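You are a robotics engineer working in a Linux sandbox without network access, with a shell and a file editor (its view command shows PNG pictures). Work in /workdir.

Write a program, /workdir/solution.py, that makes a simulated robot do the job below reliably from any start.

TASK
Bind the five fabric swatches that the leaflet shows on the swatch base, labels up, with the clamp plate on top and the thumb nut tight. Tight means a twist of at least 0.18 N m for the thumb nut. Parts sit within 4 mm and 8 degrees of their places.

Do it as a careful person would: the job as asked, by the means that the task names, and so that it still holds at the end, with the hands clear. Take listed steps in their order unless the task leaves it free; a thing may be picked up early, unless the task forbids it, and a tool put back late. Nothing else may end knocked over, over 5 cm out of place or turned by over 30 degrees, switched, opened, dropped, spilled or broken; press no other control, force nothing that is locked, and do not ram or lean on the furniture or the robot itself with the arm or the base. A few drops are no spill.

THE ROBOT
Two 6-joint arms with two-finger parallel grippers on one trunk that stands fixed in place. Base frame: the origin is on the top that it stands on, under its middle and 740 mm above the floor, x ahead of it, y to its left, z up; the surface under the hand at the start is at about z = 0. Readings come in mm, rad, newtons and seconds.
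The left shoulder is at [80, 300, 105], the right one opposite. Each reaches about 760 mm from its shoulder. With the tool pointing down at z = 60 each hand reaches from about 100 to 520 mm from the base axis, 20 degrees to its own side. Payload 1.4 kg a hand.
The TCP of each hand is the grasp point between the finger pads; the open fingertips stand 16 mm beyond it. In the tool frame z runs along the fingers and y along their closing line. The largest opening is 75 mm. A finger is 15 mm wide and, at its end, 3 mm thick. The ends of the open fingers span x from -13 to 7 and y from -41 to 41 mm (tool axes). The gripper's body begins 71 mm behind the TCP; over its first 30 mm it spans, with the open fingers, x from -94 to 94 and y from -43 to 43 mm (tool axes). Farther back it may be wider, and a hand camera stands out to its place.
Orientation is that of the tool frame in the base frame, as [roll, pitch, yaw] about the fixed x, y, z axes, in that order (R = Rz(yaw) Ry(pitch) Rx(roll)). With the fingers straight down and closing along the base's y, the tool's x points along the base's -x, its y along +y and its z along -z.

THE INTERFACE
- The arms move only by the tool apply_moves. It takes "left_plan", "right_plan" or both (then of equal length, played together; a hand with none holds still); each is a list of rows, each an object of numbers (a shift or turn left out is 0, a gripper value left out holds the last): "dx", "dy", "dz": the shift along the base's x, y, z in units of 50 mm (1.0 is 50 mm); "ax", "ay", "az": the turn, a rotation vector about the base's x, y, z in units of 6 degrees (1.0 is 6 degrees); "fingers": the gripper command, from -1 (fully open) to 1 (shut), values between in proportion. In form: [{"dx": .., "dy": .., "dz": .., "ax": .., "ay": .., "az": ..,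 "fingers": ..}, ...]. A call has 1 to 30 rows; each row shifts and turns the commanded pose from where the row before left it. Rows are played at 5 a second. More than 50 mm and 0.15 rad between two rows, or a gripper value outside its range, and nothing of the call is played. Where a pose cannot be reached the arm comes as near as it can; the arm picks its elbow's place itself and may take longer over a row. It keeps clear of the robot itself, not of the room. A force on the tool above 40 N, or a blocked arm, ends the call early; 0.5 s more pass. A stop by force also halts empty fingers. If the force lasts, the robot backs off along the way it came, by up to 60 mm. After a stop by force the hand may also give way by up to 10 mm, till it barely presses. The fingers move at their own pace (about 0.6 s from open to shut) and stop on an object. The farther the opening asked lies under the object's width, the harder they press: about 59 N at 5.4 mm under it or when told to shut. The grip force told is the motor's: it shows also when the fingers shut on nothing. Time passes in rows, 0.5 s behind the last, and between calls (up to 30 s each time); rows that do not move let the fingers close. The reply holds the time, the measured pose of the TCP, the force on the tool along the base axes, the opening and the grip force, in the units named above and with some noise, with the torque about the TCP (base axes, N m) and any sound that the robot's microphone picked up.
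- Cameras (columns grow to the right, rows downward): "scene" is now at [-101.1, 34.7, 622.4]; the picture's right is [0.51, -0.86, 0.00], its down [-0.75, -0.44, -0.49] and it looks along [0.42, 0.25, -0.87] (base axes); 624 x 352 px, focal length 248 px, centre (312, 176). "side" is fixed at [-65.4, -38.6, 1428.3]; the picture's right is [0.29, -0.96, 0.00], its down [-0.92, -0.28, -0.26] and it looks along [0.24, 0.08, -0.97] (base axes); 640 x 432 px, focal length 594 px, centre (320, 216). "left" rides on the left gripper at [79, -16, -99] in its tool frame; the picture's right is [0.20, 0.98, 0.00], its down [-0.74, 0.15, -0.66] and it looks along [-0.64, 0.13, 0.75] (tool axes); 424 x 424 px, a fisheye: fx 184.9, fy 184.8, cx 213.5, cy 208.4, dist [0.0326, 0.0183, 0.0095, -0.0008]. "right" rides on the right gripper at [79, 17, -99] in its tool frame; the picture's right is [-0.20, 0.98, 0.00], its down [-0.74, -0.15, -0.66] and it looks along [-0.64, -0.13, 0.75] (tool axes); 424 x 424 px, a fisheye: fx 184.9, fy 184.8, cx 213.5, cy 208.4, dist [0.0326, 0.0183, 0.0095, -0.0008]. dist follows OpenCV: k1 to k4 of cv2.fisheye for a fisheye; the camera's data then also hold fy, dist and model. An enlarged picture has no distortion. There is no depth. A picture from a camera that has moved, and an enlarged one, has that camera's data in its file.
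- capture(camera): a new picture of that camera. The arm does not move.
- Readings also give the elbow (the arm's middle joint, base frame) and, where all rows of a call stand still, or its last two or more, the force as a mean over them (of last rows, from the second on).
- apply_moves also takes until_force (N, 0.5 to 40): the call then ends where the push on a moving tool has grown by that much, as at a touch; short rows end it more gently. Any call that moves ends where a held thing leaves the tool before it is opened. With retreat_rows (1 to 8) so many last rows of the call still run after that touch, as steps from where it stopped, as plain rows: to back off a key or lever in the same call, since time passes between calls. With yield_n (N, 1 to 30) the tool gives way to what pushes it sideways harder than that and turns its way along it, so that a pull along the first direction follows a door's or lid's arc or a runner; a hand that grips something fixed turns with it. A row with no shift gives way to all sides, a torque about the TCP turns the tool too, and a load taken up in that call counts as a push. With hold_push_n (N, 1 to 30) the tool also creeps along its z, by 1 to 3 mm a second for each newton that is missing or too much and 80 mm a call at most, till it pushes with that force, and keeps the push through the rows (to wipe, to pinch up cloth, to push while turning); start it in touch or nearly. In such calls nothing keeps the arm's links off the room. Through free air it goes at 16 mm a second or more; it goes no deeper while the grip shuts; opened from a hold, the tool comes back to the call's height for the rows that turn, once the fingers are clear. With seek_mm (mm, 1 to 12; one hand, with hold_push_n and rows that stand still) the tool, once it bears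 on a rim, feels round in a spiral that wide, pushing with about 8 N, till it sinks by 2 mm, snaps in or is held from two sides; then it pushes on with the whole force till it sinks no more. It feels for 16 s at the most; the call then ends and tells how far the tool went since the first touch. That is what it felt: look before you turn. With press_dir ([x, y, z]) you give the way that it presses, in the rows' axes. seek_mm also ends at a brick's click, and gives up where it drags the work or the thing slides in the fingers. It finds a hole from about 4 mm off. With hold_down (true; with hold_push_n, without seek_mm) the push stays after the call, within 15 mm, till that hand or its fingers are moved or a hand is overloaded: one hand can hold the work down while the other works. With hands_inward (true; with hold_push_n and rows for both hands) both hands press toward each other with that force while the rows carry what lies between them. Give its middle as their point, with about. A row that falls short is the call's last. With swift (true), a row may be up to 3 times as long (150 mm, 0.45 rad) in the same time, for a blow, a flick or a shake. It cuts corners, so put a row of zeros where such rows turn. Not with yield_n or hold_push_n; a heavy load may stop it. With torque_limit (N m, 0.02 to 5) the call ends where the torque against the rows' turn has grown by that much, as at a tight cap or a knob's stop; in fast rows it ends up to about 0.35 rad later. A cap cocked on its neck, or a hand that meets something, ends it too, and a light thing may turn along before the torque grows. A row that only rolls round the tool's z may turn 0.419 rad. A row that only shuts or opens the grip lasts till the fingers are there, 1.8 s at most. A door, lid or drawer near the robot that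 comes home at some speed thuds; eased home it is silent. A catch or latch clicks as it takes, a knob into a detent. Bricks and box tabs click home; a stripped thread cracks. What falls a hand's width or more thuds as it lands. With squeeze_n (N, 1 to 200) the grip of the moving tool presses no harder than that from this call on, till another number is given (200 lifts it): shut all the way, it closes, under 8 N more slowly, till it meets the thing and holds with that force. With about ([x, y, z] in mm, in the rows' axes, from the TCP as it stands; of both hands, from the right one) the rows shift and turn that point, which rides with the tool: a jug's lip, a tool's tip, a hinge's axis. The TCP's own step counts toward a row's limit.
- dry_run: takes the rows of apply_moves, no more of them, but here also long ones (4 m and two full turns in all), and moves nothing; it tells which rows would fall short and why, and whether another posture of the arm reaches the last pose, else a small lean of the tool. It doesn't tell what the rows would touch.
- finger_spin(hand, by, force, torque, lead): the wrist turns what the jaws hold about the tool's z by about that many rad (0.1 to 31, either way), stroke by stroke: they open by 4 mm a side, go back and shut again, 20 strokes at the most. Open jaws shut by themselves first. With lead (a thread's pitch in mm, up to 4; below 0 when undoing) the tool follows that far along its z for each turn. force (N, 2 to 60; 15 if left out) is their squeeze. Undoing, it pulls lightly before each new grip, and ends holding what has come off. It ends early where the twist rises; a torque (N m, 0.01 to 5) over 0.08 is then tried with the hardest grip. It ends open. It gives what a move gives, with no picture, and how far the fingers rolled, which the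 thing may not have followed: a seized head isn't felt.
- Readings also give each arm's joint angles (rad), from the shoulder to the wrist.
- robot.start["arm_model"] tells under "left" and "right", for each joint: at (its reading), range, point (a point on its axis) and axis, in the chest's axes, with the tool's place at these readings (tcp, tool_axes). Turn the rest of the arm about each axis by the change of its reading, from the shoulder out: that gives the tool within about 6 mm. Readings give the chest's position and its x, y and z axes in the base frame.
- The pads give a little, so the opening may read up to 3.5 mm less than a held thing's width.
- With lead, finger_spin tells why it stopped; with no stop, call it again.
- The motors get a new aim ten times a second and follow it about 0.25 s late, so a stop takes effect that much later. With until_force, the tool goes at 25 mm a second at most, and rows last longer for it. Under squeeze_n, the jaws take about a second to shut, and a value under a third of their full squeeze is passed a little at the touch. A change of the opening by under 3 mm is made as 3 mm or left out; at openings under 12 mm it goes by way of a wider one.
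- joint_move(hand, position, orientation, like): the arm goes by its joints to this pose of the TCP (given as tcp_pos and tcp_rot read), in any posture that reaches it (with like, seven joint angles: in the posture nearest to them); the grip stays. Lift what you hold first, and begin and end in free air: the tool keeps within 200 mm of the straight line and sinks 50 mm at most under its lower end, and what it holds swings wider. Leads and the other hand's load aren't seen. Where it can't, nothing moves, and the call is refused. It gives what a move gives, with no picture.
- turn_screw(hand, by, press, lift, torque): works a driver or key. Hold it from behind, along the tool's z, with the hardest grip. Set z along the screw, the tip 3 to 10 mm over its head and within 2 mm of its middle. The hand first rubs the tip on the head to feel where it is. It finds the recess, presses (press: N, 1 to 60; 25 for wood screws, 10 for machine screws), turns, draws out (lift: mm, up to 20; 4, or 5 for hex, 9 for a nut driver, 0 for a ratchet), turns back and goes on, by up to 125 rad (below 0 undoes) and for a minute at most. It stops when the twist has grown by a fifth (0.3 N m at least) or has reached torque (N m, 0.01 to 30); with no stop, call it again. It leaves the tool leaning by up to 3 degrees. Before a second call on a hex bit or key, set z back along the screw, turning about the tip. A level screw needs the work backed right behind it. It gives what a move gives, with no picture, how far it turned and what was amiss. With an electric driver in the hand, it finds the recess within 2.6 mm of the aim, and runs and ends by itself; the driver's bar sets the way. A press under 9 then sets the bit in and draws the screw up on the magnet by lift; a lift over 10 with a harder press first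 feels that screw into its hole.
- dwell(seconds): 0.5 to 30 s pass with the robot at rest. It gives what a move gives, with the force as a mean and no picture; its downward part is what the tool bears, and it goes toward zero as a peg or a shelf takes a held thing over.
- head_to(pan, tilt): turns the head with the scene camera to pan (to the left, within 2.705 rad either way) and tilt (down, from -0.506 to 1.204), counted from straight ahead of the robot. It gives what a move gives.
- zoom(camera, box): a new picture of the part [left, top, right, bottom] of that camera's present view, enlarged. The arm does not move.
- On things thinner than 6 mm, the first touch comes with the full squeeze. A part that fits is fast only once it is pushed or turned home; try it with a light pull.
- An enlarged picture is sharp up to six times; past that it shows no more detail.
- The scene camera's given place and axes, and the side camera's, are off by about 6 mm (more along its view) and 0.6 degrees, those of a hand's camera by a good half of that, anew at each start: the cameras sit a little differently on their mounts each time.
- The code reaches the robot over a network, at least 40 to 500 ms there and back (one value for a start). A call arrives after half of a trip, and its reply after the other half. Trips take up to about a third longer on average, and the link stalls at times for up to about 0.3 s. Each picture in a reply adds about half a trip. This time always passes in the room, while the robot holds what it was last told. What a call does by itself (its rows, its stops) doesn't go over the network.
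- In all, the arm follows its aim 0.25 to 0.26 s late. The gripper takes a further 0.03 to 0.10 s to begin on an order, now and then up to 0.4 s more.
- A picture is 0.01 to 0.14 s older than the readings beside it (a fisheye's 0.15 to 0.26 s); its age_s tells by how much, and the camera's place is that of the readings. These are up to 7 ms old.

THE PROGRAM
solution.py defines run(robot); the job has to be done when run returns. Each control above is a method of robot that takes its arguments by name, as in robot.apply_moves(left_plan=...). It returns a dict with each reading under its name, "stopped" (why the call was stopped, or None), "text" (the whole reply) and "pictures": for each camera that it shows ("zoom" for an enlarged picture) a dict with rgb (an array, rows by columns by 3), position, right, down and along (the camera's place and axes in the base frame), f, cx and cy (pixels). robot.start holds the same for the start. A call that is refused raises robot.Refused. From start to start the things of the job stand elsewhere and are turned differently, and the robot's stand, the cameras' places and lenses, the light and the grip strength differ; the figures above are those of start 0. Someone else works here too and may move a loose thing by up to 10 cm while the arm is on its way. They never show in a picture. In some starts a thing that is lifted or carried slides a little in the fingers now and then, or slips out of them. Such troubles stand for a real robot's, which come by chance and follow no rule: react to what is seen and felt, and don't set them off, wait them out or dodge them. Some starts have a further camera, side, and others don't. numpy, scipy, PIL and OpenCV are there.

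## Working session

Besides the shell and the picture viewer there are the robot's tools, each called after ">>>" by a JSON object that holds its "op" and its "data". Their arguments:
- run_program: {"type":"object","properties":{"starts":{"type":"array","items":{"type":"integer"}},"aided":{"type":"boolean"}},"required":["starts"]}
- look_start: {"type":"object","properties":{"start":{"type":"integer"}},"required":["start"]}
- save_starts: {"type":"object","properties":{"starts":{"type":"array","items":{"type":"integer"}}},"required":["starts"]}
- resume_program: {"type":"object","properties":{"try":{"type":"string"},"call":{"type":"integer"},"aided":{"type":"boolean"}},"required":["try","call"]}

Start 0 reads:
time_s: 0.0
left_tcp_pos: [399.2, 296.8, 134.8]
left_tcp_rot: [-3.135, 0.007, -3.135]
left_contact_force: [-0.6, 0.0, -0.7]
left_torque: [0.02, -0.03, 0.0]
left_width: 75.2
left_finger_force: 0.0
left_joint angles: [0.005, 0.435, 0.0, 1.253, 1.445, 1.564, 0.012]
left_elbow: [190.9, 299.1, 344.0]
right_tcp_pos: [398.3, -296.9, 131.7]
right_tcp_rot: [3.133, 0.004, 3.135]
right_contact_force: [-1.0, -0.2, 0.1]
right_torque: [0.03, 0.01, -0.01]
right_width: 75.2
right_finger_force: 0.2
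right_joint angles: [0.003, 0.433, 0.0, 1.269, 1.436, 1.564, 0.01]
right_elbow: [191.0, -299.1, 345.0]
chest position: [0.1, -0.0, 105.1]
chest axes: [[1.0, 0.0, 0.0], [0.0, 1.0, 0.0], [0.0, 0.0, 1.0]]
head pan, tilt: [0.534, 1.063]
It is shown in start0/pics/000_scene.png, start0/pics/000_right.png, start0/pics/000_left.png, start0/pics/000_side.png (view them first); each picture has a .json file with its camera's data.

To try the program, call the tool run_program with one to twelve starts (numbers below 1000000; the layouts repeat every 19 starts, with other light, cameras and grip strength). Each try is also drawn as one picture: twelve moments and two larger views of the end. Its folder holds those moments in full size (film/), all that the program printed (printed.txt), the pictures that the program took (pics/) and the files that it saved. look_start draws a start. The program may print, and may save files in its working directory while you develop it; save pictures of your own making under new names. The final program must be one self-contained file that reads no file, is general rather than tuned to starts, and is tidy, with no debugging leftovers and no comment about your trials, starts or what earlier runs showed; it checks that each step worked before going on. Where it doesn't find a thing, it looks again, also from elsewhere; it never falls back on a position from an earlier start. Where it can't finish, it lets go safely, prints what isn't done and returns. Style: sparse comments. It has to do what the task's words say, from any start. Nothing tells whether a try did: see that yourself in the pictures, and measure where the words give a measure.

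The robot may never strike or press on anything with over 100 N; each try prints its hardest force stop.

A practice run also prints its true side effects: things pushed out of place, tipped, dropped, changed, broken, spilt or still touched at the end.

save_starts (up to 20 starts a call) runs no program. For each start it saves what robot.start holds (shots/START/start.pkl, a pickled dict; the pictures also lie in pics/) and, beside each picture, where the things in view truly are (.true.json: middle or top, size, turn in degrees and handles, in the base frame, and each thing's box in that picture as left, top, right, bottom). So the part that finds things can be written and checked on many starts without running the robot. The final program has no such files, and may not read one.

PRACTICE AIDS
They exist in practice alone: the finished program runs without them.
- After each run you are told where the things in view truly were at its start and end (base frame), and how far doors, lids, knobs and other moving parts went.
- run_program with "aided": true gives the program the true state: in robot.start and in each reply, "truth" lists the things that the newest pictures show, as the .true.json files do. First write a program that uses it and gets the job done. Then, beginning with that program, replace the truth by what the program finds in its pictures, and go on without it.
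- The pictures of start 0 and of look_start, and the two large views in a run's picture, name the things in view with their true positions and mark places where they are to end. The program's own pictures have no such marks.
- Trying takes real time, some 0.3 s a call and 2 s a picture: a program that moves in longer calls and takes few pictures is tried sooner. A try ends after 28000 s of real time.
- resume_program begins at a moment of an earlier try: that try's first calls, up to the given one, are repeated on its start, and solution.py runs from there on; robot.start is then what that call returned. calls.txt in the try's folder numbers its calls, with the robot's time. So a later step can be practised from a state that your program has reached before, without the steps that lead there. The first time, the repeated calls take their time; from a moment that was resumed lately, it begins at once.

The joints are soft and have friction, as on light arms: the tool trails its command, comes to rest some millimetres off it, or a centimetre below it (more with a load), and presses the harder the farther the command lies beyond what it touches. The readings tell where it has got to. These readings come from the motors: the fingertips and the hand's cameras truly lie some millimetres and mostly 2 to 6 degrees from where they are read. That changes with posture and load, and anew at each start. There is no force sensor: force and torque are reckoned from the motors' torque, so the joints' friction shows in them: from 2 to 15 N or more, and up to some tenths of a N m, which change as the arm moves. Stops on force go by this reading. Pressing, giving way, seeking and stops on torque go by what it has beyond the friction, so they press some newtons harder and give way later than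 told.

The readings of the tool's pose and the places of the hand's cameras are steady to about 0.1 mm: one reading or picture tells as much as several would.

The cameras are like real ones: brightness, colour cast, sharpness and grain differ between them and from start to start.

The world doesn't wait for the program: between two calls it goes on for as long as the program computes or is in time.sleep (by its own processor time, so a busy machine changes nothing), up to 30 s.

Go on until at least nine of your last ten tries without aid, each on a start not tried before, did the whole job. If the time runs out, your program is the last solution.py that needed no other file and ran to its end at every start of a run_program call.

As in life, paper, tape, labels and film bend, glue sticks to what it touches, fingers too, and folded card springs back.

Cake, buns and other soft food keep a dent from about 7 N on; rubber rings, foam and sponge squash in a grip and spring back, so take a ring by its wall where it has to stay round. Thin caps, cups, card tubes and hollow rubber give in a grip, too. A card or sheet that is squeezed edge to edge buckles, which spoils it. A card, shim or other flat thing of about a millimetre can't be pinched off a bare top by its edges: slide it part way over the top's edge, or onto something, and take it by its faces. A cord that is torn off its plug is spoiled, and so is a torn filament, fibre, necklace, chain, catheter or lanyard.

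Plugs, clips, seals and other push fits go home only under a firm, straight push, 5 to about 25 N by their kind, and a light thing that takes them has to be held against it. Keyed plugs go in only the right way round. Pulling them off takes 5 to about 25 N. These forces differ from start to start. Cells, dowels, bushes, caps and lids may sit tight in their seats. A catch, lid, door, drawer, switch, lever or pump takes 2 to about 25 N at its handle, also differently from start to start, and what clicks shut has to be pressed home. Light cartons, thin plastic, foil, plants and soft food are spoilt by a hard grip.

```bash
cd /workdir; ls -laR . | head -60; cat start0/pics/*.json
```

```text
.:
total 16
drwxr-xr-x  4 agent agent 4096 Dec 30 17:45 .
drwxr-xr-x 22 root  root  4096 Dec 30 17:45 ..
drwxr-xr-x  2 agent agent 4096 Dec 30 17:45 pics
drwxr-xr-x  3 agent agent 4096 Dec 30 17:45 start0

./pics:
total 8
drwxr-xr-x 2 agent agent 4096 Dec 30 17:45 .
drwxr-xr-x 4 agent agent 4096 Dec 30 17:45 ..

./start0:
total 12
drwxr-xr-x 3 agent agent 4096 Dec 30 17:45 .
drwxr-xr-x 4 agent agent 4096 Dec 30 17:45 ..
drwxr-xr-x 2 agent agent 4096 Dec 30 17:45 pics

./start0/pics:
total 1224
drwxr-xr-x 2 agent agent   4096 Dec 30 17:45 .
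drwxr-xr-x 3 agent agent   4096 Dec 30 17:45 ..
-rw-r--r-- 1 agent agent    270 Jan  1  1970 000_left.json
-rw-r--r-- 1 agent agent 238446 Jan  1  1970 000_left.png
-rw-r--r-- 1 agent agent    273 Jan  1  1970 000_right.json
-rw-r--r-- 1 agent agent 193136 Jan  1  1970 000_right.png
-rw-r--r-- 1 agent agent    195 Jan  1  1970 000_scene.json
-rw-r--r-- 1 agent agent 347760 Jan  1  1970 000_scene.png
-rw-r--r-- 1 agent agent    195 Jan  1  1970 000_side.json
-rw-r--r-- 1 agent agent 440605 Jan  1  1970 000_side.png
{"position": [319.9, 281.3, 232.9], "right": [-0.2091, 0.9778, -0.009], "down": [0.732, 0.1626, 0.6615], "along": [0.6483, 0.1318, -0.7499], "f": 184.9, "cx": 213.5, "cy": 208.4, "fy": 184.8, "dist": [0.0326, 0.0183, 0.0095, -0.0008], "model": "fisheye", "age_s": 0.236}{"position": [319.5, -280.9, 230.1], "right": [0.2104, 0.9776, 0.0086], "down": [0.7343, -0.1639, 0.6588], "along": [0.6455, -0.1323, -0.7523], "f": 184.9, "cx": 213.5, "cy": 208.4, "fy": 184.8, "dist": [0.0326, 0.0183, 0.0095, -0.0008], "model": "fisheye", "age_s": 0.183}{"position": [-101.1, 34.7, 622.4], "right": [0.5083, -0.8612, 0.0], "down": [-0.7528, -0.4443, -0.4857], "along": [0.4182, 0.2469, -0.8741], "f": 248.1, "cx": 312.0, "cy": 176.0, "age_s": 0.038}{"position": [-65.4, -38.6, 1428.3], "right": [0.2942, -0.9558, 0.0], "down": [-0.924, -0.2844, -0.2556], "along": [0.2443, 0.0752, -0.9668], "f": 593.5, "cx": 320.0, "cy": 216.0, "age_s": 0.042}
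```

View /workdir/start0/pics/000_scene.png

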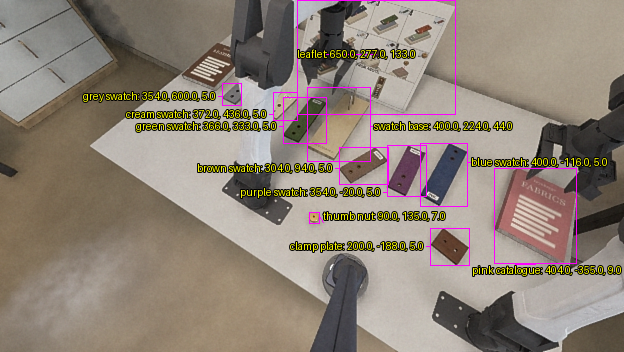

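View /workdir/start0/pics/000_side.png

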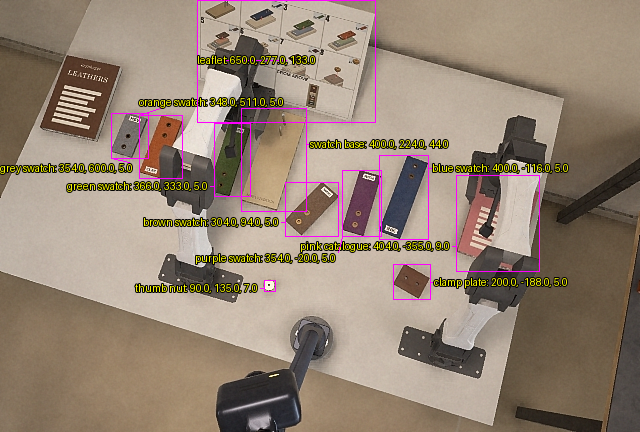

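View /workdir/start0/pics/000_left.png

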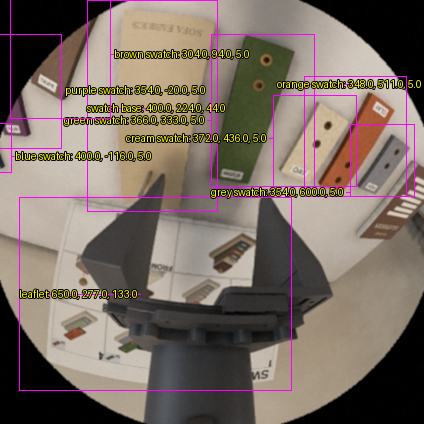

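View /workdir/start0/pics/000_right.png

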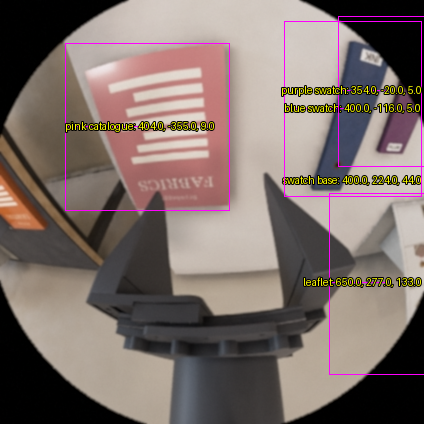

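>>> {"op": "save_starts", "data": {"starts": [0,1,2,3,4,5,6,7,8,9,10,11,12,13,14,15,16,17,18]}}

```text
shots/0: start.pkl, pics/000_scene.true.json, pics/000_right.true.json, pics/000_left.true.json, pics/000_side.true.json
shots/1: start.pkl, pics/000_scene.true.json, pics/000_right.true.json, pics/000_left.true.json, pics/000_side.true.json
shots/2: start.pkl, pics/000_scene.true.json, pics/000_right.true.json, pics/000_left.true.json, pics/000_side.true.json
shots/3: start.pkl, pics/000_scene.true.json, pics/000_right.true.json, pics/000_left.true.json, pics/000_side.true.json
shots/4: start.pkl, pics/000_scene.true.json, pics/000_right.true.json, pics/000_left.true.json, pics/000_side.true.json
shots/5: start.pkl, pics/000_scene.true.json, pics/000_right.true.json, pics/000_left.true.json, pics/000_side.true.json
shots/6: start.pkl, pics/000_scene.true.json, pics/000_right.true.json, pics/000_left.true.json, pics/000_side.true.json
shots/7: start.pkl, pics/000_scene.true.json, pics/000_right.true.json, pics/000_left.true.json, pics/000_side.true.json
shots/8: start.pkl, pics/000_scene.true.json, pics/000_right.true.json, pics/000_left.true.json, pics/000_side.true.json
shots/9: start.pkl, pics/000_scene.true.json, pics/000_right.true.json, pics/000_left.true.json, pics/000_side.true.json
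shots/10: start.pkl, pics/000_scene.true.json, pics/000_right.true.json, pics/000_left.true.json, pics/000_side.true.json
shots/11: start.pkl, pics/000_scene.true.json, pics/000_right.true.json, pics/000_left.true.json, pics/000_side.true.json
shots/12: start.pkl, pics/000_scene.true.json, pics/000_right.true.json, pics/000_left.true.json, pics/000_side.true.json
shots/13: start.pkl, pics/000_scene.true.json, pics/000_right.true.json, pics/000_left.true.json, pics/000_side.true.json
shots/14: start.pkl, pics/000_scene.true.json, pics/000_right.true.json, pics/000_left.true.json, pics/000_side.true.json
shots/15: start.pkl, pics/000_scene.true.json, pics/000_right.true.json, pics/000_left.true.json, pics/000_side.true.json
shots/16: start.pkl, pics/000_scene.true.json, pics/000_right.true.json, pics/000_left.true.json, pics/000_side.true.json
shots/17: start.pkl, pics/000_scene.true.json, pics/000_right.true.json, pics/000_left.true.json, pics/000_side.true.json
shots/18: start.pkl, pics/000_scene.true.json, pics/000_right.true.json, pics/000_left.true.json, pics/000_side.true.json
```

>>> {"op": "look_start", "data": {"start": 1}}

```text
time_s: 0.0
left_tcp_pos: [399.4, 296.2, 121.6]
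left_tcp_rot: [-3.133, 0.007, -3.136]
left_contact_force: [0.0, -0.4, -0.7]
left_torque: [-0.01, 0.0, 0.04]
left_width: 74.9
left_finger_force: 0.1
left_joint angles: [0.005, 0.429, 0.0, 1.312, 1.391, 1.562, 0.01]
left_elbow: [189.9, 299.1, 344.9]
right_tcp_pos: [399.8, -297.2, 130.8]
right_tcp_rot: [3.135, 0.007, 3.133]
right_contact_force: [-0.6, -1.3, -0.4]
right_torque: [0.06, 0.0, 0.02]
right_width: 74.9
right_finger_force: 0.1
right_joint angles: [0.003, 0.435, 0.0, 1.271, 1.431, 1.564, 0.012]
right_elbow: [191.1, -300.0, 345.0]
chest position: [0.0, -0.0, 105.0]
chest axes: [[1.0, 0.0, 0.0], [0.0, 1.0, 0.0], [0.0, 0.0, 1.0]]
head pan, tilt: [0.084, 0.935]
pictures: runs/002_start1/pics/000_scene.png, runs/002_start1/pics/000_right.png, runs/002_start1/pics/000_left.png, runs/002_start1/pics/000_side.png
```

```bash
cd /workdir; ls -R shots/0 shots/5; python3 -c "
import pickle,json
d=pickle.load(open('shots/0/start.pkl','rb'))
for k,v in d.items():
    if k=='pictures':
        for c,p in v.items(): print(c,{kk:(vv.shape if kk=='rgb' else vv) for kk,vv in p.items()})
    else: print(k,':',v)
"; cat shots/0/pics/000_side.true.json; nproc; free -g; python3 -V; pip list 2>/dev/null
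```

```text
shots/0:
pics
start.pkl

shots/0/pics:
000_left.json
000_left.png
000_left.true.json
000_right.json
000_right.png
000_right.true.json
000_scene.json
000_scene.png
000_scene.true.json
000_side.json
000_side.png
000_side.true.json

shots/5:
pics
start.pkl

shots/5/pics:
000_left.json
000_left.png
000_left.true.json
000_right.json
000_right.png
000_right.true.json
000_scene.json
000_scene.png
000_scene.true.json
000_side.json
000_side.png
000_side.true.json
stopped : None
text : time_s: 0.0
left_tcp_pos: [399.2, 296.8, 134.8]
left_tcp_rot: [-3.135, 0.007, -3.135]
left_contact_force: [-0.6, 0.0, -0.7]
left_torque: [0.02, -0.03, 0.0]
left_width: 75.2
left_finger_force: 0.0
left_joint angles: [0.005, 0.435, 0.0, 1.253, 1.445, 1.564, 0.012]
left_elbow: [190.9, 299.1, 344.0]
right_tcp_pos: [398.3, -296.9, 131.7]
right_tcp_rot: [3.133, 0.004, 3.135]
right_contact_force: [-1.0, -0.2, 0.1]
right_torque: [0.03, 0.01, -0.01]
right_width: 75.2
right_finger_force: 0.2
right_joint angles: [0.003, 0.433, 0.0, 1.269, 1.436, 1.564, 0.01]
right_elbow: [191.0, -299.1, 345.0]
chest position: [0.1, -0.0, 105.1]
chest axes: [[1.0, 0.0, 0.0], [0.0, 1.0, 0.0], [0.0, 0.0, 1.0]]
head pan, tilt: [0.534, 1.063]
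time_s : 0.0
left_tcp_pos : [399.2, 296.8, 134.8]
left_tcp_rot : [-3.135, 0.007, -3.135]
left_contact_force : [-0.6, 0.0, -0.7]
left_torque : [0.02, -0.03, 0.0]
left_width : 75.2
left_finger_force : 0.0
left_joint angles : [0.005, 0.435, 0.0, 1.253, 1.445, 1.564, 0.012]
left_elbow : [190.9, 299.1, 344.0]
right_tcp_pos : [398.3, -296.9, 131.7]
right_tcp_rot : [3.133, 0.004, 3.135]
right_contact_force : [-1.0, -0.2, 0.1]
right_torque : [0.03, 0.01, -0.01]
right_width : 75.2
right_finger_force : 0.2
right_joint angles : [0.003, 0.433, 0.0, 1.269, 1.436, 1.564, 0.01]
right_elbow : [191.0, -299.1, 345.0]
chest position : [0.1, -0.0, 105.1]
chest axes : [[1.0, 0.0, 0.0], [0.0, 1.0, 0.0], [0.0, 0.0, 1.0]]
head pan, tilt : [0.534, 1.063]
scene {'position': array([-101.1,   34.7,  622.4]), 'right': array([ 0.5083, -0.8612,  0.    ]), 'down': array([-0.7528, -0.4443, -0.4857]), 'along': array([ 0.4182,  0.2469, -0.8741]), 'f': 248.1, 'cx': 312.0, 'cy': 176.0, 'age_s': 0.038, 'rgb': (352, 624, 3)}
right {'position': array([ 319.5, -280.9,  230.1]), 'right': array([0.2104, 0.9776, 0.0086]), 'down': array([ 0.7343, -0.1639,  0.6588]), 'along': array([ 0.6455, -0.1323, -0.7523]), 'f': 184.9, 'cx': 213.5, 'cy': 208.4, 'fy': 184.8, 'dist': array([ 0.0326,  0.0183,  0.0095, -0.0008]), 'model': 'fisheye', 'age_s': 0.183, 'rgb': (424, 424, 3)}
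left {'position': array([319.9, 281.3, 232.9]), 'right': array([-0.2091,  0.9778, -0.009 ]), 'down': array([0.732 , 0.1626, 0.6615]), 'along': array([ 0.6483,  0.1318, -0.7499]), 'f': 184.9, 'cx': 213.5, 'cy': 208.4, 'fy': 184.8, 'dist': array([ 0.0326,  0.0183,  0.0095, -0.0008]), 'model': 'fisheye', 'age_s': 0.236, 'rgb': (424, 424, 3)}
side {'position': array([ -65.4,  -38.6, 1428.3]), 'right': array([ 0.2942, -0.9558,  0.    ]), 'down': array([-0.924 , -0.2844, -0.2556]), 'along': array([ 0.2443,  0.0752, -0.9668]), 'f': 593.5, 'cx': 320.0, 'cy': 216.0, 'age_s': 0.042, 'rgb': (432, 640, 3)}
arm_model : {'left': {'at': [0.00454, 0.43476, 0.0, 1.25384, 1.44583, 1.56364, 0.01152], 'range': [[-2.58309, 3.01942], [-1.53589, 2.05949], [0.0, 0.0], [0.03491, 3.05433], [-1.53589, 1.53589], [0.03491, 3.10669], [-2.05949, 2.05949]], 'point': [[60.0, 300.0, -40.9], [80.0, 299.9, 0.0], [80.0, 299.9, 0.0], [191.2, 299.4, 239.5], [441.6, 298.3, 270.2], [481.6, 298.1, 196.5], [442.3, 298.0, 161.0]], 'axis': [[0.0, 0.0, -1.0], [0.0045, 1.0, 0.0], [0.0, 0.0, 0.0], [0.0045, 1.0, 0.0], [0.0045, 1.0, 0.0], [1.0, -0.0045, 0.007], [-0.007, 0.0072, 1.0]], 'slides': [False, False, False, False, False, False, False], 'tcp': [399.2, 296.8, 29.7], 'tool_axes': [[-1.0, -0.007, -0.007], [-0.0069, 1.0, -0.0072], [0.007, -0.0072, -1.0]]}, 'right': {'at': [0.00384, 0.43267, 0.0, 1.26973, 1.43571, 1.56294, 0.011], 'range': [[-2.58309, 3.01942], [-1.53589, 2.05949], [0.0, 0.0], [0.03491, 3.05433], [-1.53589, 1.53589], [0.03491, 3.10669], [-2.05949, 2.05949]], 'point': [[60.0, -300.0, -40.9], [80.0, -299.9, 0.0], [80.0, -299.9, 0.0], [190.7, -299.5, 239.7], [441.4, -298.5, 267.1], [481.2, -298.4, 193.2], [441.8, -298.2, 157.8]], 'axis': [[0.0, 0.0, 1.0], [-0.0039, 1.0, 0.0], [0.0, 0.0, 0.0], [-0.0039,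 1.0, 0.0], [-0.0039, 1.0, 0.0], [-1.0, -0.0039, -0.0035], [0.0035, 0.0079, -1.0]], 'slides': [False, False, False, False, False, False, False], 'tcp': [398.3, -296.9, 26.6], 'tool_axes': [[-1.0, 0.0071, -0.0035], [0.0071, 0.9999, 0.0079], [0.0035, 0.0079, -1.0]]}}
{"time_s": 0.0, "things": [{"name": "swatch base", "centre": [400.0, 224.0, 44.0], "size": [94.0, 255.0, 87.0], "yaw": -89.0, "tilt": 0, "foot_top_z": [0.0, 87.0], "box": [241, 108, 306, 211]}, {"name": "blue swatch", "centre": [400.0, -116.0, 5.0], "size": [56.0, 210.0, 10.0], "yaw": -95.0, "tilt": 0, "foot_top_z": [0.0, 10.0], "box": [379, 155, 428, 239]}, {"name": "green swatch", "centre": [366.0, 333.0, 5.0], "size": [56.0, 185.0, 10.0], "yaw": 92.0, "tilt": 0, "foot_top_z": [0.0, 10.0], "box": [214, 123, 250, 196]}, {"name": "orange swatch", "centre": [348.0, 511.0, 5.0], "size": [56.0, 160.0, 10.0], "yaw": -89.0, "tilt": 0, "foot_top_z": [0.0, 10.0], "box": [139, 115, 182, 178]}, {"name": "brown swatch", "centre": [304.0, 94.0, 5.0], "size": [56.0, 135.0, 10.0], "yaw": 64.0, "tilt": 0, "foot_top_z": [0.0, 10.0], "box": [285, 182, 338, 236]}, {"name": "cream swatch", "centre": [372.0, 436.0, 5.0], "size": [56.0, 110.0, 10.0], "yaw": 86.0, "tilt": 0, "foot_top_z": [0.0, 10.0]}, {"name": "clamp plate", "centre": [200.0, -188.0, 5.0], "size": [56.0, 70.0, 10.0], "yaw": -13.0, "tilt": 0, "foot_top_z": [0.0, 10.0], "box": [393, 264, 430, 299]}, {"name": "thumb nut", "centre": [90.0, 135.0, 7.0], "size": [26.0, 26.0, 14.0], "yaw": 74.0, "tilt": 0, "foot_top_z": [0.0, 14.0], "box": [264, 280, 275, 291]}, {"name": "pink catalogue", "centre": [404.0, -355.0, 9.0], "size": [148.0, 210.0, 18.0], "yaw": -93.0, "tilt": 0, "foot_top_z": [0.0, 18.0], "box": [456, 175, 539, 271]}, {"name": "leaflet", "centre": [650.0, 277.0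, 133.0], "size": [420.0, 193.0, 265.0], "yaw": -90.0, "tilt": 0, "foot_top_z": [0.0, 265.0], "box": [197, 0, 375, 122]}, {"name": "purple swatch", "centre": [354.0, -20.0, 5.0], "size": [56.0, 160.0, 10.0], "yaw": 90.0, "tilt": 0, "foot_top_z": [0.0, 10.0], "box": [342, 170, 381, 236]}, {"name": "grey swatch", "centre": [354.0, 600.0, 5.0], "size": [56.0, 110.0, 10.0], "yaw": 90.0, "tilt": 0, "foot_top_z": [0.0, 10.0], "box": [111, 113, 148, 158]}]}2
               total        used        free      shared  buff/cache   available
Mem:               3           0           3           0           0           3
Swap:              0           0           0
Python 3.13.15
```

View /workdir/runs/002_start1/pics/000_scene.png

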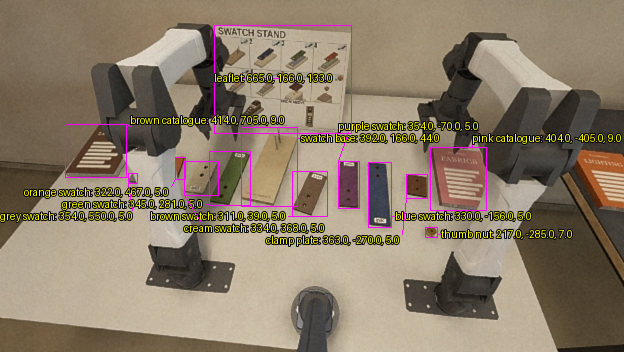

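View /workdir/runs/002_start1/pics/000_side.png

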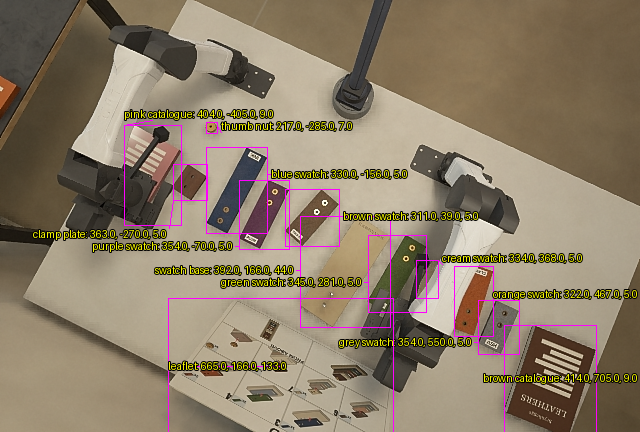

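```bash
cd /workdir; mkdir -p tools tmp; cat > tools/tab.py <<'E'
import json,glob,pickle,sys
for s in sorted(int(p.split('/')[1]) for p in glob.glob('shots/*')):
    T={}
    for f in glob.glob(f'shots/{s}/pics/*.true.json'):
        for t in json.load(open(f))['things']: T[t['name']]=t
    d=pickle.load(open(f'shots/{s}/start.pkl','rb'))
    print('==',s,list(d['pictures']),d['head pan, tilt'],d['pictures']['scene']['position'],d['pictures']['scene']['f'])
    for n,t in sorted(T.items(),key=lambda x:-x[1]['centre'][1]): print('   %-18s'%n,t['centre'],t['size'],t['yaw'],t['tilt'])
E
python3 tools/tab.py; python3 -c "
import cv2,scipy,numpy,PIL;print(cv2.__version__,scipy.__version__,numpy.__version__,PIL.__version__)"; python3 -c "import matplotlib"; which gcc
```

```text
== 0 ['scene', 'right', 'left', 'side'] [0.534, 1.063] [-101.1   34.7  622.4] 248.1
   grey swatch        [354.0, 600.0, 5.0] [56.0, 110.0, 10.0] 90.0 0
   orange swatch      [348.0, 511.0, 5.0] [56.0, 160.0, 10.0] -89.0 0
   cream swatch       [372.0, 436.0, 5.0] [56.0, 110.0, 10.0] 86.0 0
   green swatch       [366.0, 333.0, 5.0] [56.0, 185.0, 10.0] 92.0 0
   leaflet            [650.0, 277.0, 133.0] [420.0, 193.0, 265.0] -90.0 0
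   swatch base        [400.0, 224.0, 44.0] [94.0, 255.0, 87.0] -89.0 0
   thumb nut          [90.0, 135.0, 7.0] [26.0, 26.0, 14.0] 74.0 0
   brown swatch       [304.0, 94.0, 5.0] [56.0, 135.0, 10.0] 64.0 0
   purple swatch      [354.0, -20.0, 5.0] [56.0, 160.0, 10.0] 90.0 0
   blue swatch        [400.0, -116.0, 5.0] [56.0, 210.0, 10.0] -95.0 0
   clamp plate        [200.0, -188.0, 5.0] [56.0, 70.0, 10.0] -13.0 0
   pink catalogue     [404.0, -355.0, 9.0] [148.0, 210.0, 18.0] -93.0 0
== 1 ['scene', 'right', 'left', 'side'] [0.084, 0.935] [-83.2   6.5 631.7] 259.3
   brown catalogue    [414.0, 705.0, 9.0] [148.0, 210.0, 18.0] -86.0 0
   grey swatch        [354.0, 550.0, 5.0] [56.0, 110.0, 10.0] 90.0 0
   orange swatch      [322.0, 467.0, 5.0] [56.0, 160.0, 10.0] -84.0 0
   cream swatch       [334.0, 368.0, 5.0] [56.0, 110.0, 10.0] -94.0 0
   green swatch       [345.0, 281.0, 5.0] [56.0, 185.0, 10.0] 85.0 0
   swatch base        [392.0, 166.0, 44.0] [94.0, 255.0, 87.0] -98.0 0
   leaflet            [665.0, 166.0, 133.0] [420.0, 193.0, 265.0] -91.0 0
   brown swatch       [311.0, 39.0, 5.0] [56.0, 135.0, 10.0] 75.0 0
   purple swatch      [354.0, -70.0, 5.0] [56.0, 160.0, 10.0] 90.0 0
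   blue swatch        [330.0, -156.0, 5.0] [56.0, 210.0, 10.0] -91.0 0
   clamp plate        [363.0, -270.0, 5.0] [56.0, 70.0, 10.0] 83.0 0
   thumb nut          [217.0, -285.0, 7.0] [26.0, 26.0, 14.0] -3.0 0
   pink catalogue     [404.0, -405.0, 9.0] [148.0, 210.0, 18.0] -93.0 0
== 2 ['scene', 'right', 'left', 'side'] [-0.133, 1.117] [-96.   -8.6 618.9] 261.0
   brown catalogue    [414.0, 605.0, 9.0] [148.0, 210.0, 18.0] -86.0 0
   grey swatch        [354.0, 450.0, 5.0] [56.0, 110.0, 10.0] 90.0 0
   orange swatch      [405.0, 357.0, 5.0] [56.0, 160.0, 10.0] -95.0 0
   cream swatch       [279.0, 253.0, 5.0] [56.0, 110.0, 10.0] -86.0 0
   green swatch       [275.0, 149.0, 5.0] [56.0, 185.0, 10.0] -91.0 0
   swatch base        [360.0, 34.0, 44.0] [94.0, 255.0, 87.0] -93.0 0
   leaflet            [634.0, -22.0, 133.0] [420.0, 193.0, 265.0] -81.0 0
   brown swatch       [363.0, -74.0, 5.0] [56.0, 135.0, 10.0] -83.0 0
   clamp plate        [104.0, -116.0, 5.0] [56.0, 70.0, 10.0] 144.0 0
   purple swatch      [354.0, -170.0, 5.0] [56.0, 160.0, 10.0] 90.0 0
   blue swatch        [389.0, -299.0, 5.0] [56.0, 210.0, 10.0] -93.0 0
   pink catalogue     [404.0, -505.0, 9.0] [148.0, 210.0, 18.0] -93.0 0
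== 3 ['scene', 'right', 'left', 'side'] [0.049, 0.988] [-86.5   3.6 627.7] 280.5
   brown catalogue    [414.0, 655.0, 9.0] [148.0, 210.0, 18.0] -86.0 0
   grey swatch        [354.0, 500.0, 5.0] [56.0, 110.0, 10.0] 90.0 0
   orange swatch      [387.0, 424.0, 5.0] [56.0, 160.0, 10.0] -92.0 0
   cream swatch       [385.0, 326.0, 5.0] [56.0, 110.0, 10.0] -84.0 0
   green swatch       [239.0, 209.0, 5.0] [56.0, 185.0, 10.0] -74.0 0
   brown swatch       [459.0, 200.0, 5.0] [56.0, 135.0, 10.0] -101.0 0
   leaflet            [656.0, 140.0, 133.0] [420.0, 193.0, 265.0] -92.0 0
   swatch base        [399.0, 81.0, 44.0] [94.0, 255.0, 87.0] -84.0 0
   purple swatch      [354.0, -120.0, 5.0] [56.0, 160.0, 10.0] 90.0 0
   thumb nut          [494.0, -174.0, 7.0] [26.0, 26.0, 14.0] -40.0 0
   blue swatch        [343.0, -194.0, 5.0] [56.0, 210.0, 10.0] -91.0 0
   clamp plate        [207.0, -334.0, 5.0] [56.0, 70.0, 10.0] -70.0 0
   pink catalogue     [404.0, -455.0, 9.0] [148.0, 210.0, 18.0] -93.0 0
== 4 ['scene', 'right', 'left', 'side'] [0.22, 0.991] [-88.4  16.  627.4] 292.8
   grey swatch        [354.0, 600.0, 5.0] [56.0, 110.0, 10.0] 90.0 0
   orange swatch      [372.0, 509.0, 5.0] [56.0, 160.0, 10.0] -80.0 0
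   cream swatch       [306.0, 394.0, 5.0] [56.0, 110.0, 10.0] -121.0 0
   green swatch       [469.0, 316.0, 5.0] [56.0, 185.0, 10.0] -170.0 0
   leaflet            [650.0, 160.0, 133.0] [420.0, 193.0, 265.0] -93.0 0
   swatch base        [265.0, 152.0, 44.0] [94.0, 255.0, 87.0] -94.0 0
   brown swatch       [461.0, 126.0, 5.0] [56.0, 135.0, 10.0] 168.0 0
   thumb nut          [218.0, 53.0, 7.0] [26.0, 26.0, 14.0] 169.0 0
   purple swatch      [354.0, -20.0, 5.0] [56.0, 160.0, 10.0] 90.0 0
   clamp plate        [488.0, -99.0, 5.0] [56.0, 70.0, 10.0] -15.0 0
   blue swatch        [179.0, -141.0, 5.0] [56.0, 210.0, 10.0] 14.0 0
   pink catalogue     [404.0, -355.0, 9.0] [148.0, 210.0, 18.0] -93.0 0
== 5 ['scene', 'right', 'left', 'side'] [0.223, 0.958] [-86.3  16.7 629.9] 272.6
   grey swatch        [354.0, 600.0, 5.0] [56.0, 110.0, 10.0] 90.0 0
   orange swatch      [392.0, 505.0, 5.0] [56.0, 160.0, 10.0] -80.0 0
   cream swatch       [354.0, 420.0, 5.0] [56.0, 110.0, 10.0] -90.0 0
   green swatch       [364.0, 339.0, 5.0] [56.0, 185.0, 10.0] 84.0 0
   leaflet            [620.0, 222.0, 133.0] [420.0, 193.0, 265.0] -99.0 0
   swatch base        [301.0, 189.0, 44.0] [94.0, 255.0, 87.0] -89.0 0
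   brown swatch       [103.0, 59.0, 5.0] [56.0, 135.0, 10.0] 171.0 0
   purple swatch      [354.0, -20.0, 5.0] [56.0, 160.0, 10.0] 90.0 0
   blue swatch        [420.0, -140.0, 5.0] [56.0, 210.0, 10.0] -78.0 0
   thumb nut          [198.0, -178.0, 7.0] [26.0, 26.0, 14.0] -86.0 0
   clamp plate        [241.0, -265.0, 5.0] [56.0, 70.0, 10.0] 154.0 0
   pink catalogue     [404.0, -355.0, 9.0] [148.0, 210.0, 18.0] -93.0 0
== 6 ['scene', 'right', 'left', 'side'] [0.288, 0.953] [-87.2  21.5 630.2] 265.4
   brown catalogue    [364.0, 705.0, 9.0] [148.0, 210.0, 18.0] -86.0 0
   grey swatch        [304.0, 550.0, 5.0] [56.0, 110.0, 10.0] 90.0 0
   orange swatch      [245.0, 473.0, 5.0] [56.0, 160.0, 10.0] -91.0 0
   cream swatch       [425.0, 396.0, 5.0] [56.0, 110.0, 10.0] -97.0 0
   green swatch       [385.0, 286.0, 5.0] [56.0, 185.0, 10.0] -98.0 0
   swatch base        [319.0, 173.0, 44.0] [94.0, 255.0, 87.0] -87.0 0
   leaflet            [613.0, 146.0, 133.0] [420.0, 193.0, 265.0] -89.0 0
   brown swatch       [255.0, 15.0, 5.0] [56.0, 135.0, 10.0] 95.0 0
   clamp plate        [447.0, -43.0, 5.0] [56.0, 70.0, 10.0] -54.0 0
   purple swatch      [304.0, -70.0, 5.0] [56.0, 160.0, 10.0] 90.0 0
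   thumb nut          [420.0, -125.0, 7.0] [26.0, 26.0, 14.0] 9.0 0
   blue swatch        [481.0, -251.0, 5.0] [56.0, 210.0, 10.0] -92.0 0
   pink catalogue     [354.0, -405.0, 9.0] [148.0, 210.0, 18.0] -93.0 0
== 7 ['scene', 'right', 'left', 'side'] [-0.195, 0.935] [-84.4 -15.  631.7] 221.8
   brown catalogue    [414.0, 555.0, 9.0] [148.0, 210.0, 18.0] -86.0 0
   grey swatch        [354.0, 400.0, 5.0] [56.0, 110.0, 10.0] 90.0 0
   orange swatch      [354.0, 321.0, 5.0] [56.0, 160.0, 10.0] -91.0 0
   cream swatch       [425.0, 178.0, 5.0] [56.0, 110.0, 10.0] -87.0 0
   green swatch       [174.0, 176.0, 5.0] [56.0, 185.0, 10.0] -158.0 0
   leaflet            [649.0, 62.0, 133.0] [420.0, 193.0, 265.0] -91.0 0
   swatch base        [368.0, 3.0, 44.0] [94.0, 255.0, 87.0] -91.0 0
   brown swatch       [304.0, -120.0, 5.0] [56.0, 135.0, 10.0] -99.0 0
   blue swatch        [481.0, -178.0, 5.0] [56.0, 210.0, 10.0] 179.0 0
   purple swatch      [354.0, -220.0, 5.0] [56.0, 160.0, 10.0] 90.0 0
   thumb nut          [361.0, -282.0, 7.0] [26.0, 26.0, 14.0] -98.0 0
   clamp plate        [525.0, -383.0, 5.0] [56.0, 70.0, 10.0] 57.0 0
   pink catalogue     [404.0, -555.0, 9.0] [148.0, 210.0, 18.0] -93.0 0
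== 8 ['scene', 'right', 'left', 'side'] [0.168, 1.025] [-89.9  11.9 625. ] 218.1
   brown catalogue    [364.0, 705.0, 9.0] [148.0, 210.0, 18.0] -86.0 0
   grey swatch        [304.0, 550.0, 5.0] [56.0, 110.0, 10.0] 90.0 0
   cream swatch       [413.0, 371.0, 5.0] [56.0, 110.0, 10.0] 84.0 0
   orange swatch      [255.0, 356.0, 5.0] [56.0, 160.0, 10.0] -91.0 0
   green swatch       [292.0, 272.0, 5.0] [56.0, 185.0, 10.0] 94.0 0
   leaflet            [616.0, 153.0, 133.0] [420.0, 193.0, 265.0] -88.0 0
   swatch base        [359.0, 145.0, 44.0] [94.0, 255.0, 87.0] -80.0 0
   brown swatch       [315.0, 6.0, 5.0] [56.0, 135.0, 10.0] -91.0 0
   purple swatch      [304.0, -70.0, 5.0] [56.0, 160.0, 10.0] 90.0 0
   thumb nut          [108.0, -155.0, 7.0] [26.0, 26.0, 14.0] -58.0 0
   blue swatch        [332.0, -166.0, 5.0] [56.0, 210.0, 10.0] -94.0 0
   clamp plate        [278.0, -265.0, 5.0] [56.0, 70.0, 10.0] 138.0 0
   pink catalogue     [354.0, -405.0, 9.0] [148.0, 210.0, 18.0] -93.0 0
== 9 ['scene', 'right', 'left', 'side'] [-0.024, 1.07] [-92.1  -1.6 621.9] 276.4
   brown catalogue    [414.0, 455.0, 9.0] [148.0, 210.0, 18.0] -86.0 0
   grey swatch        [354.0, 300.0, 5.0] [56.0, 110.0, 10.0] 90.0 0
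   orange swatch      [343.0, 217.0, 5.0] [56.0, 160.0, 10.0] -87.0 0
   cream swatch       [374.0, 70.0, 5.0] [56.0, 110.0, 10.0] -15.0 0
   green swatch       [178.0, 39.0, 5.0] [56.0, 185.0, 10.0] 9.0 0
   leaflet            [632.0, -27.0, 133.0] [420.0, 193.0, 265.0] -97.0 0
   swatch base        [343.0, -131.0, 44.0] [94.0, 255.0, 87.0] -90.0 0
   brown swatch       [421.0, -240.0, 5.0] [56.0, 135.0, 10.0] -90.0 0
   purple swatch      [354.0, -320.0, 5.0] [56.0, 160.0, 10.0] 90.0 0
   thumb nut          [121.0, -372.0, 7.0] [26.0, 26.0, 14.0] -153.0 0
   clamp plate        [612.0, -404.0, 5.0] [56.0, 70.0, 10.0] 50.0 0
   blue swatch        [350.0, -417.0, 5.0] [56.0, 210.0, 10.0] -91.0 0
   pink catalogue     [404.0, -655.0, 9.0] [148.0, 210.0, 18.0] -93.0 0
== 10 ['scene', 'right', 'left', 'side'] [-0.056, 0.869] [-79.2  -4.6 636.9] 239.9
   brown catalogue    [414.0, 655.0, 9.0] [148.0, 210.0, 18.0] -86.0 0
   grey swatch        [354.0, 500.0, 5.0] [56.0, 110.0, 10.0] 90.0 0
   orange swatch      [206.0, 337.0, 5.0] [56.0, 160.0, 10.0] -108.0 0
   cream swatch       [440.0, 332.0, 5.0] [56.0, 110.0, 10.0] 70.0 0
   green swatch       [354.0, 230.0, 5.0] [56.0, 185.0, 10.0] 90.0 0
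   swatch base        [344.0, 130.0, 44.0] [94.0, 255.0, 87.0] -87.0 0
   leaflet            [623.0, -7.0, 133.0] [420.0, 193.0, 265.0] -86.0 0
   brown swatch       [408.0, -30.0, 5.0] [56.0, 135.0, 10.0] -86.0 0
   purple swatch      [354.0, -120.0, 5.0] [56.0, 160.0, 10.0] 90.0 0
   blue swatch        [360.0, -193.0, 5.0] [56.0, 210.0, 10.0] -89.0 0
   thumb nut          [566.0, -271.0, 7.0] [26.0, 26.0, 14.0] 126.0 0
   clamp plate        [349.0, -308.0, 5.0] [56.0, 70.0, 10.0] -144.0 0
   pink catalogue     [404.0, -455.0, 9.0] [148.0, 210.0, 18.0] -93.0 0
== 11 ['scene', 'right', 'left', 'side'] [0.185, 0.977] [-87.   13.7 628.4] 255.0
   brown catalogue    [414.0, 655.0, 9.0] [148.0, 210.0, 18.0] -86.0 0
   grey swatch        [354.0, 500.0, 5.0] [56.0, 110.0, 10.0] 90.0 0
   orange swatch      [353.0, 417.0, 5.0] [56.0, 160.0, 10.0] -88.0 0
   cream swatch       [410.0, 331.0, 5.0] [56.0, 110.0, 10.0] -90.0 0
   green swatch       [270.0, 222.0, 5.0] [56.0, 185.0, 10.0] -82.0 0
   swatch base        [370.0, 115.0, 44.0] [94.0, 255.0, 87.0] -91.0 0
   leaflet            [634.0, 84.0, 133.0] [420.0, 193.0, 265.0] -96.0 0
   brown swatch       [356.0, -20.0, 5.0] [56.0, 135.0, 10.0] -99.0 0
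   purple swatch      [354.0, -120.0, 5.0] [56.0, 160.0, 10.0] 90.0 0
   thumb nut          [232.0, -228.0, 7.0] [26.0, 26.0, 14.0] -37.0 0
   blue swatch        [510.0, -254.0, 5.0] [56.0, 210.0, 10.0] -63.0 0
   clamp plate        [334.0, -308.0, 5.0] [56.0, 70.0, 10.0] -32.0 0
   pink catalogue     [404.0, -455.0, 9.0] [148.0, 210.0, 18.0] -93.0 0
== 12 ['scene', 'right', 'left', 'side'] [0.291, 1.031] [-92.4  20.3 624.5] 235.1
   brown catalogue    [414.0, 705.0, 9.0] [148.0, 210.0, 18.0] -86.0 0
   grey swatch        [354.0, 550.0, 5.0] [56.0, 110.0, 10.0] 90.0 0
   orange swatch      [334.0, 461.0, 5.0] [56.0, 160.0, 10.0] -91.0 0
   cream swatch       [392.0, 365.0, 5.0] [56.0, 110.0, 10.0] 81.0 0
   green swatch       [299.0, 273.0, 5.0] [56.0, 185.0, 10.0] 94.0 0
   leaflet            [635.0, 238.0, 133.0] [420.0, 193.0, 265.0] -89.0 0
   swatch base        [348.0, 150.0, 44.0] [94.0, 255.0, 87.0] -95.0 0
   brown swatch       [288.0, 17.0, 5.0] [56.0, 135.0, 10.0] -76.0 0
   purple swatch      [354.0, -70.0, 5.0] [56.0, 160.0, 10.0] 90.0 0
   thumb nut          [146.0, -101.0, 7.0] [26.0, 26.0, 14.0] -67.0 0
   blue swatch        [439.0, -160.0, 5.0] [56.0, 210.0, 10.0] 92.0 0
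   clamp plate        [212.0, -222.0, 5.0] [56.0, 70.0, 10.0] 25.0 0
   pink catalogue     [404.0, -405.0, 9.0] [148.0, 210.0, 18.0] -93.0 0
== 13 ['scene', 'right', 'left', 'side'] [0.042, 0.965] [-84.9   3.  629.4] 223.0
   brown catalogue    [414.0, 655.0, 9.0] [148.0, 210.0, 18.0] -86.0 0
   grey swatch        [354.0, 500.0, 5.0] [56.0, 110.0, 10.0] 90.0 0
   orange swatch      [365.0, 406.0, 5.0] [56.0, 160.0, 10.0] -89.0 0
   cream swatch       [486.0, 270.0, 5.0] [56.0, 110.0, 10.0] -69.0 0
   green swatch       [284.0, 248.0, 5.0] [56.0, 185.0, 10.0] 90.0 0
   swatch base        [364.0, 106.0, 44.0] [94.0, 255.0, 87.0] -74.0 0
   leaflet            [619.0, -31.0, 133.0] [420.0, 193.0, 265.0] -89.0 0
   brown swatch       [348.0, -37.0, 5.0] [56.0, 135.0, 10.0] 98.0 0
   thumb nut          [188.0, -45.0, 7.0] [26.0, 26.0, 14.0] -137.0 0
   purple swatch      [354.0, -120.0, 5.0] [56.0, 160.0, 10.0] 90.0 0
   blue swatch        [366.0, -199.0, 5.0] [56.0, 210.0, 10.0] -94.0 0
   clamp plate        [339.0, -296.0, 5.0] [56.0, 70.0, 10.0] 121.0 0
   pink catalogue     [404.0, -455.0, 9.0] [148.0, 210.0, 18.0] -93.0 0
== 14 ['scene', 'right', 'left', 'side'] [-0.108, 1.044] [-90.7  -7.5 623.7] 221.8
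   brown catalogue    [414.0, 655.0, 9.0] [148.0, 210.0, 18.0] -86.0 0
   grey swatch        [354.0, 500.0, 5.0] [56.0, 110.0, 10.0] 90.0 0
   orange swatch      [281.0, 344.0, 5.0] [56.0, 160.0, 10.0] -111.0 0
   cream swatch       [444.0, 344.0, 5.0] [56.0, 110.0, 10.0] -64.0 0
   green swatch       [242.0, 232.0, 5.0] [56.0, 185.0, 10.0] -82.0 0
   leaflet            [641.0, 176.0, 133.0] [420.0, 193.0, 265.0] -87.0 0
   swatch base        [353.0, 94.0, 44.0] [94.0, 255.0, 87.0] -88.0 0
   brown swatch       [408.0, -21.0, 5.0] [56.0, 135.0, 10.0] -87.0 0
   purple swatch      [354.0, -120.0, 5.0] [56.0, 160.0, 10.0] 90.0 0
   blue swatch        [570.0, -245.0, 5.0] [56.0, 210.0, 10.0] -15.0 0
   clamp plate        [329.0, -245.0, 5.0] [56.0, 70.0, 10.0] -177.0 0
   thumb nut          [254.0, -359.0, 7.0] [26.0, 26.0, 14.0] -29.0 0
   pink catalogue     [404.0, -455.0, 9.0] [148.0, 210.0, 18.0] -93.0 0
== 15 ['scene', 'right', 'left', 'side'] [0.541, 1.159] [-107.5   31.6  616.2] 222.8
   brown catalogue    [364.0, 705.0, 9.0] [148.0, 210.0, 18.0] -86.0 0
   grey swatch        [304.0, 550.0, 5.0] [56.0, 110.0, 10.0] 90.0 0
   orange swatch      [504.0, 483.0, 5.0] [56.0, 160.0, 10.0] 87.0 0
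   cream swatch       [194.0, 470.0, 5.0] [56.0, 110.0, 10.0] -100.0 0
   green swatch       [334.0, 326.0, 5.0] [56.0, 185.0, 10.0] -82.0 0
   swatch base        [353.0, 191.0, 44.0] [94.0, 255.0, 87.0] -81.0 0
   leaflet            [605.0, 189.0, 133.0] [420.0, 193.0, 265.0] -90.0 0
   brown swatch       [213.0, 32.0, 5.0] [56.0, 135.0, 10.0] -114.0 0
   thumb nut          [93.0, -21.0, 7.0] [26.0, 26.0, 14.0] 175.0 0
   purple swatch      [304.0, -70.0, 5.0] [56.0, 160.0, 10.0] 90.0 0
   blue swatch        [390.0, -181.0, 5.0] [56.0, 210.0, 10.0] -86.0 0
   clamp plate        [555.0, -185.0, 5.0] [56.0, 70.0, 10.0] 102.0 0
   pink catalogue     [354.0, -405.0, 9.0] [148.0, 210.0, 18.0] -93.0 0
== 16 ['scene', 'right', 'left', 'side'] [-0.593, 0.995] [-99.3 -40.9 627.1] 236.7
   brown catalogue    [414.0, 455.0, 9.0] [148.0, 210.0, 18.0] -86.0 0
   grey swatch        [354.0, 300.0, 5.0] [56.0, 110.0, 10.0] 90.0 0
   orange swatch      [437.0, 209.0, 5.0] [56.0, 160.0, 10.0] -81.0 0
   cream swatch       [275.0, 132.0, 5.0] [56.0, 110.0, 10.0] -98.0 0
   green swatch       [365.0, 24.0, 5.0] [56.0, 185.0, 10.0] 97.0 0
   leaflet            [658.0, -52.0, 133.0] [420.0, 193.0, 265.0] -87.0 0
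   swatch base        [389.0, -130.0, 44.0] [94.0, 255.0, 87.0] -106.0 0
   brown swatch       [174.0, -212.0, 5.0] [56.0, 135.0, 10.0] 25.0 0
   purple swatch      [354.0, -320.0, 5.0] [56.0, 160.0, 10.0] 90.0 0
   clamp plate        [592.0, -387.0, 5.0] [56.0, 70.0, 10.0] 71.0 0
   thumb nut          [331.0, -477.0, 7.0] [26.0, 26.0, 14.0] -162.0 0
   blue swatch        [152.0, -548.0, 5.0] [56.0, 210.0, 10.0] -142.0 0
   pink catalogue     [404.0, -655.0, 9.0] [148.0, 210.0, 18.0] -93.0 0
== 17 ['scene', 'right', 'left', 'side'] [0.026, 0.939] [-83.2   2.  631.5] 255.7
   brown catalogue    [414.0, 555.0, 9.0] [148.0, 210.0, 18.0] -86.0 0
   grey swatch        [354.0, 400.0, 5.0] [56.0, 110.0, 10.0] 90.0 0
   orange swatch      [268.0, 286.0, 5.0] [56.0, 160.0, 10.0] -80.0 0
   cream swatch       [368.0, 154.0, 5.0] [56.0, 110.0, 10.0] 89.0 0
   green swatch       [140.0, 60.0, 5.0] [56.0, 185.0, 10.0] 171.0 0
   leaflet            [666.0, 7.0, 133.0] [420.0, 193.0, 265.0] -92.0 0
   swatch base        [401.0, -23.0, 44.0] [94.0, 255.0, 87.0] 97.0 0
   purple swatch      [354.0, -220.0, 5.0] [56.0, 160.0, 10.0] 90.0 0
   brown swatch       [489.0, -247.0, 5.0] [56.0, 135.0, 10.0] -170.0 0
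   blue swatch        [309.0, -298.0, 5.0] [56.0, 210.0, 10.0] 92.0 0
   clamp plate        [458.0, -405.0, 5.0] [56.0, 70.0, 10.0] 123.0 0
   thumb nut          [181.0, -438.0, 7.0] [26.0, 26.0, 14.0] -138.0 0
   pink catalogue     [404.0, -555.0, 9.0] [148.0, 210.0, 18.0] -93.0 0
== 18 ['scene', 'right', 'left', 'side'] [0.457, 1.15] [-104.3   27.3  616.7] 214.1
   brown catalogue    [364.0, 705.0, 9.0] [148.0, 210.0, 18.0] -86.0 0
   grey swatch        [304.0, 550.0, 5.0] [56.0, 110.0, 10.0] 90.0 0
   orange swatch      [428.0, 459.0, 5.0] [56.0, 160.0, 10.0] 89.0 0
   cream swatch       [275.0, 407.0, 5.0] [56.0, 110.0, 10.0] -89.0 0
   green swatch       [279.0, 294.0, 5.0] [56.0, 185.0, 10.0] 91.0 0
   swatch base        [282.0, 145.0, 44.0] [94.0, 255.0, 87.0] -82.0 0
   leaflet            [552.0, 135.0, 133.0] [420.0, 193.0, 265.0] -88.0 0
   brown swatch       [345.0, 20.0, 5.0] [56.0, 135.0, 10.0] -98.0 0
   purple swatch      [304.0, -70.0, 5.0] [56.0, 160.0, 10.0] 90.0 0
   clamp plate        [38.0, -121.0, 5.0] [56.0, 70.0, 10.0] -26.0 0
   blue swatch        [466.0, -196.0, 5.0] [56.0, 210.0, 10.0] 93.0 0
   thumb nut          [310.0, -243.0, 7.0] [26.0, 26.0, 14.0] 82.0 0
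   pink catalogue     [354.0, -405.0, 9.0] [148.0, 210.0, 18.0] -93.0 0
4.12.0 1.16.1 2.3.5 12.3.0Traceback (most recent call last):
  File "<string>", line 1, in <module>
    import matplotlib
ModuleNotFoundError: No module named 'matplotlib'
which: no gcc in (/usr/local/sbin:/usr/local/bin:/usr/sbin:/usr/bin:/sbin:/bin)
```

```bash
cd /workdir; python3 -c "
import pickle,cv2,numpy as np
ims=[]
for s in range(19):
    d=pickle.load(open(f'shots/{s}/start.pkl','rb'))
    im=d['pictures']['scene']['rgb'][:,:,::-1].copy()
    cv2.putText(im,str(s),(5,25),0,1,(0,0,255),2)
    ims.append(im)
ims.append(np.zeros_like(ims[0]))
ims.append(np.zeros_like(ims[0]))
print(set(i.shape for i in ims))
cv2.imwrite('tmp/m1.png',np.vstack([np.hstack(ims[i:i+3]) for i in range(0,12,3)]))
cv2.imwrite('tmp/m2.png',np.vstack([np.hstack(ims[i:i+3]) for i in range(12,21,3)]))
"
```

```text
{(352, 624, 3)}
```

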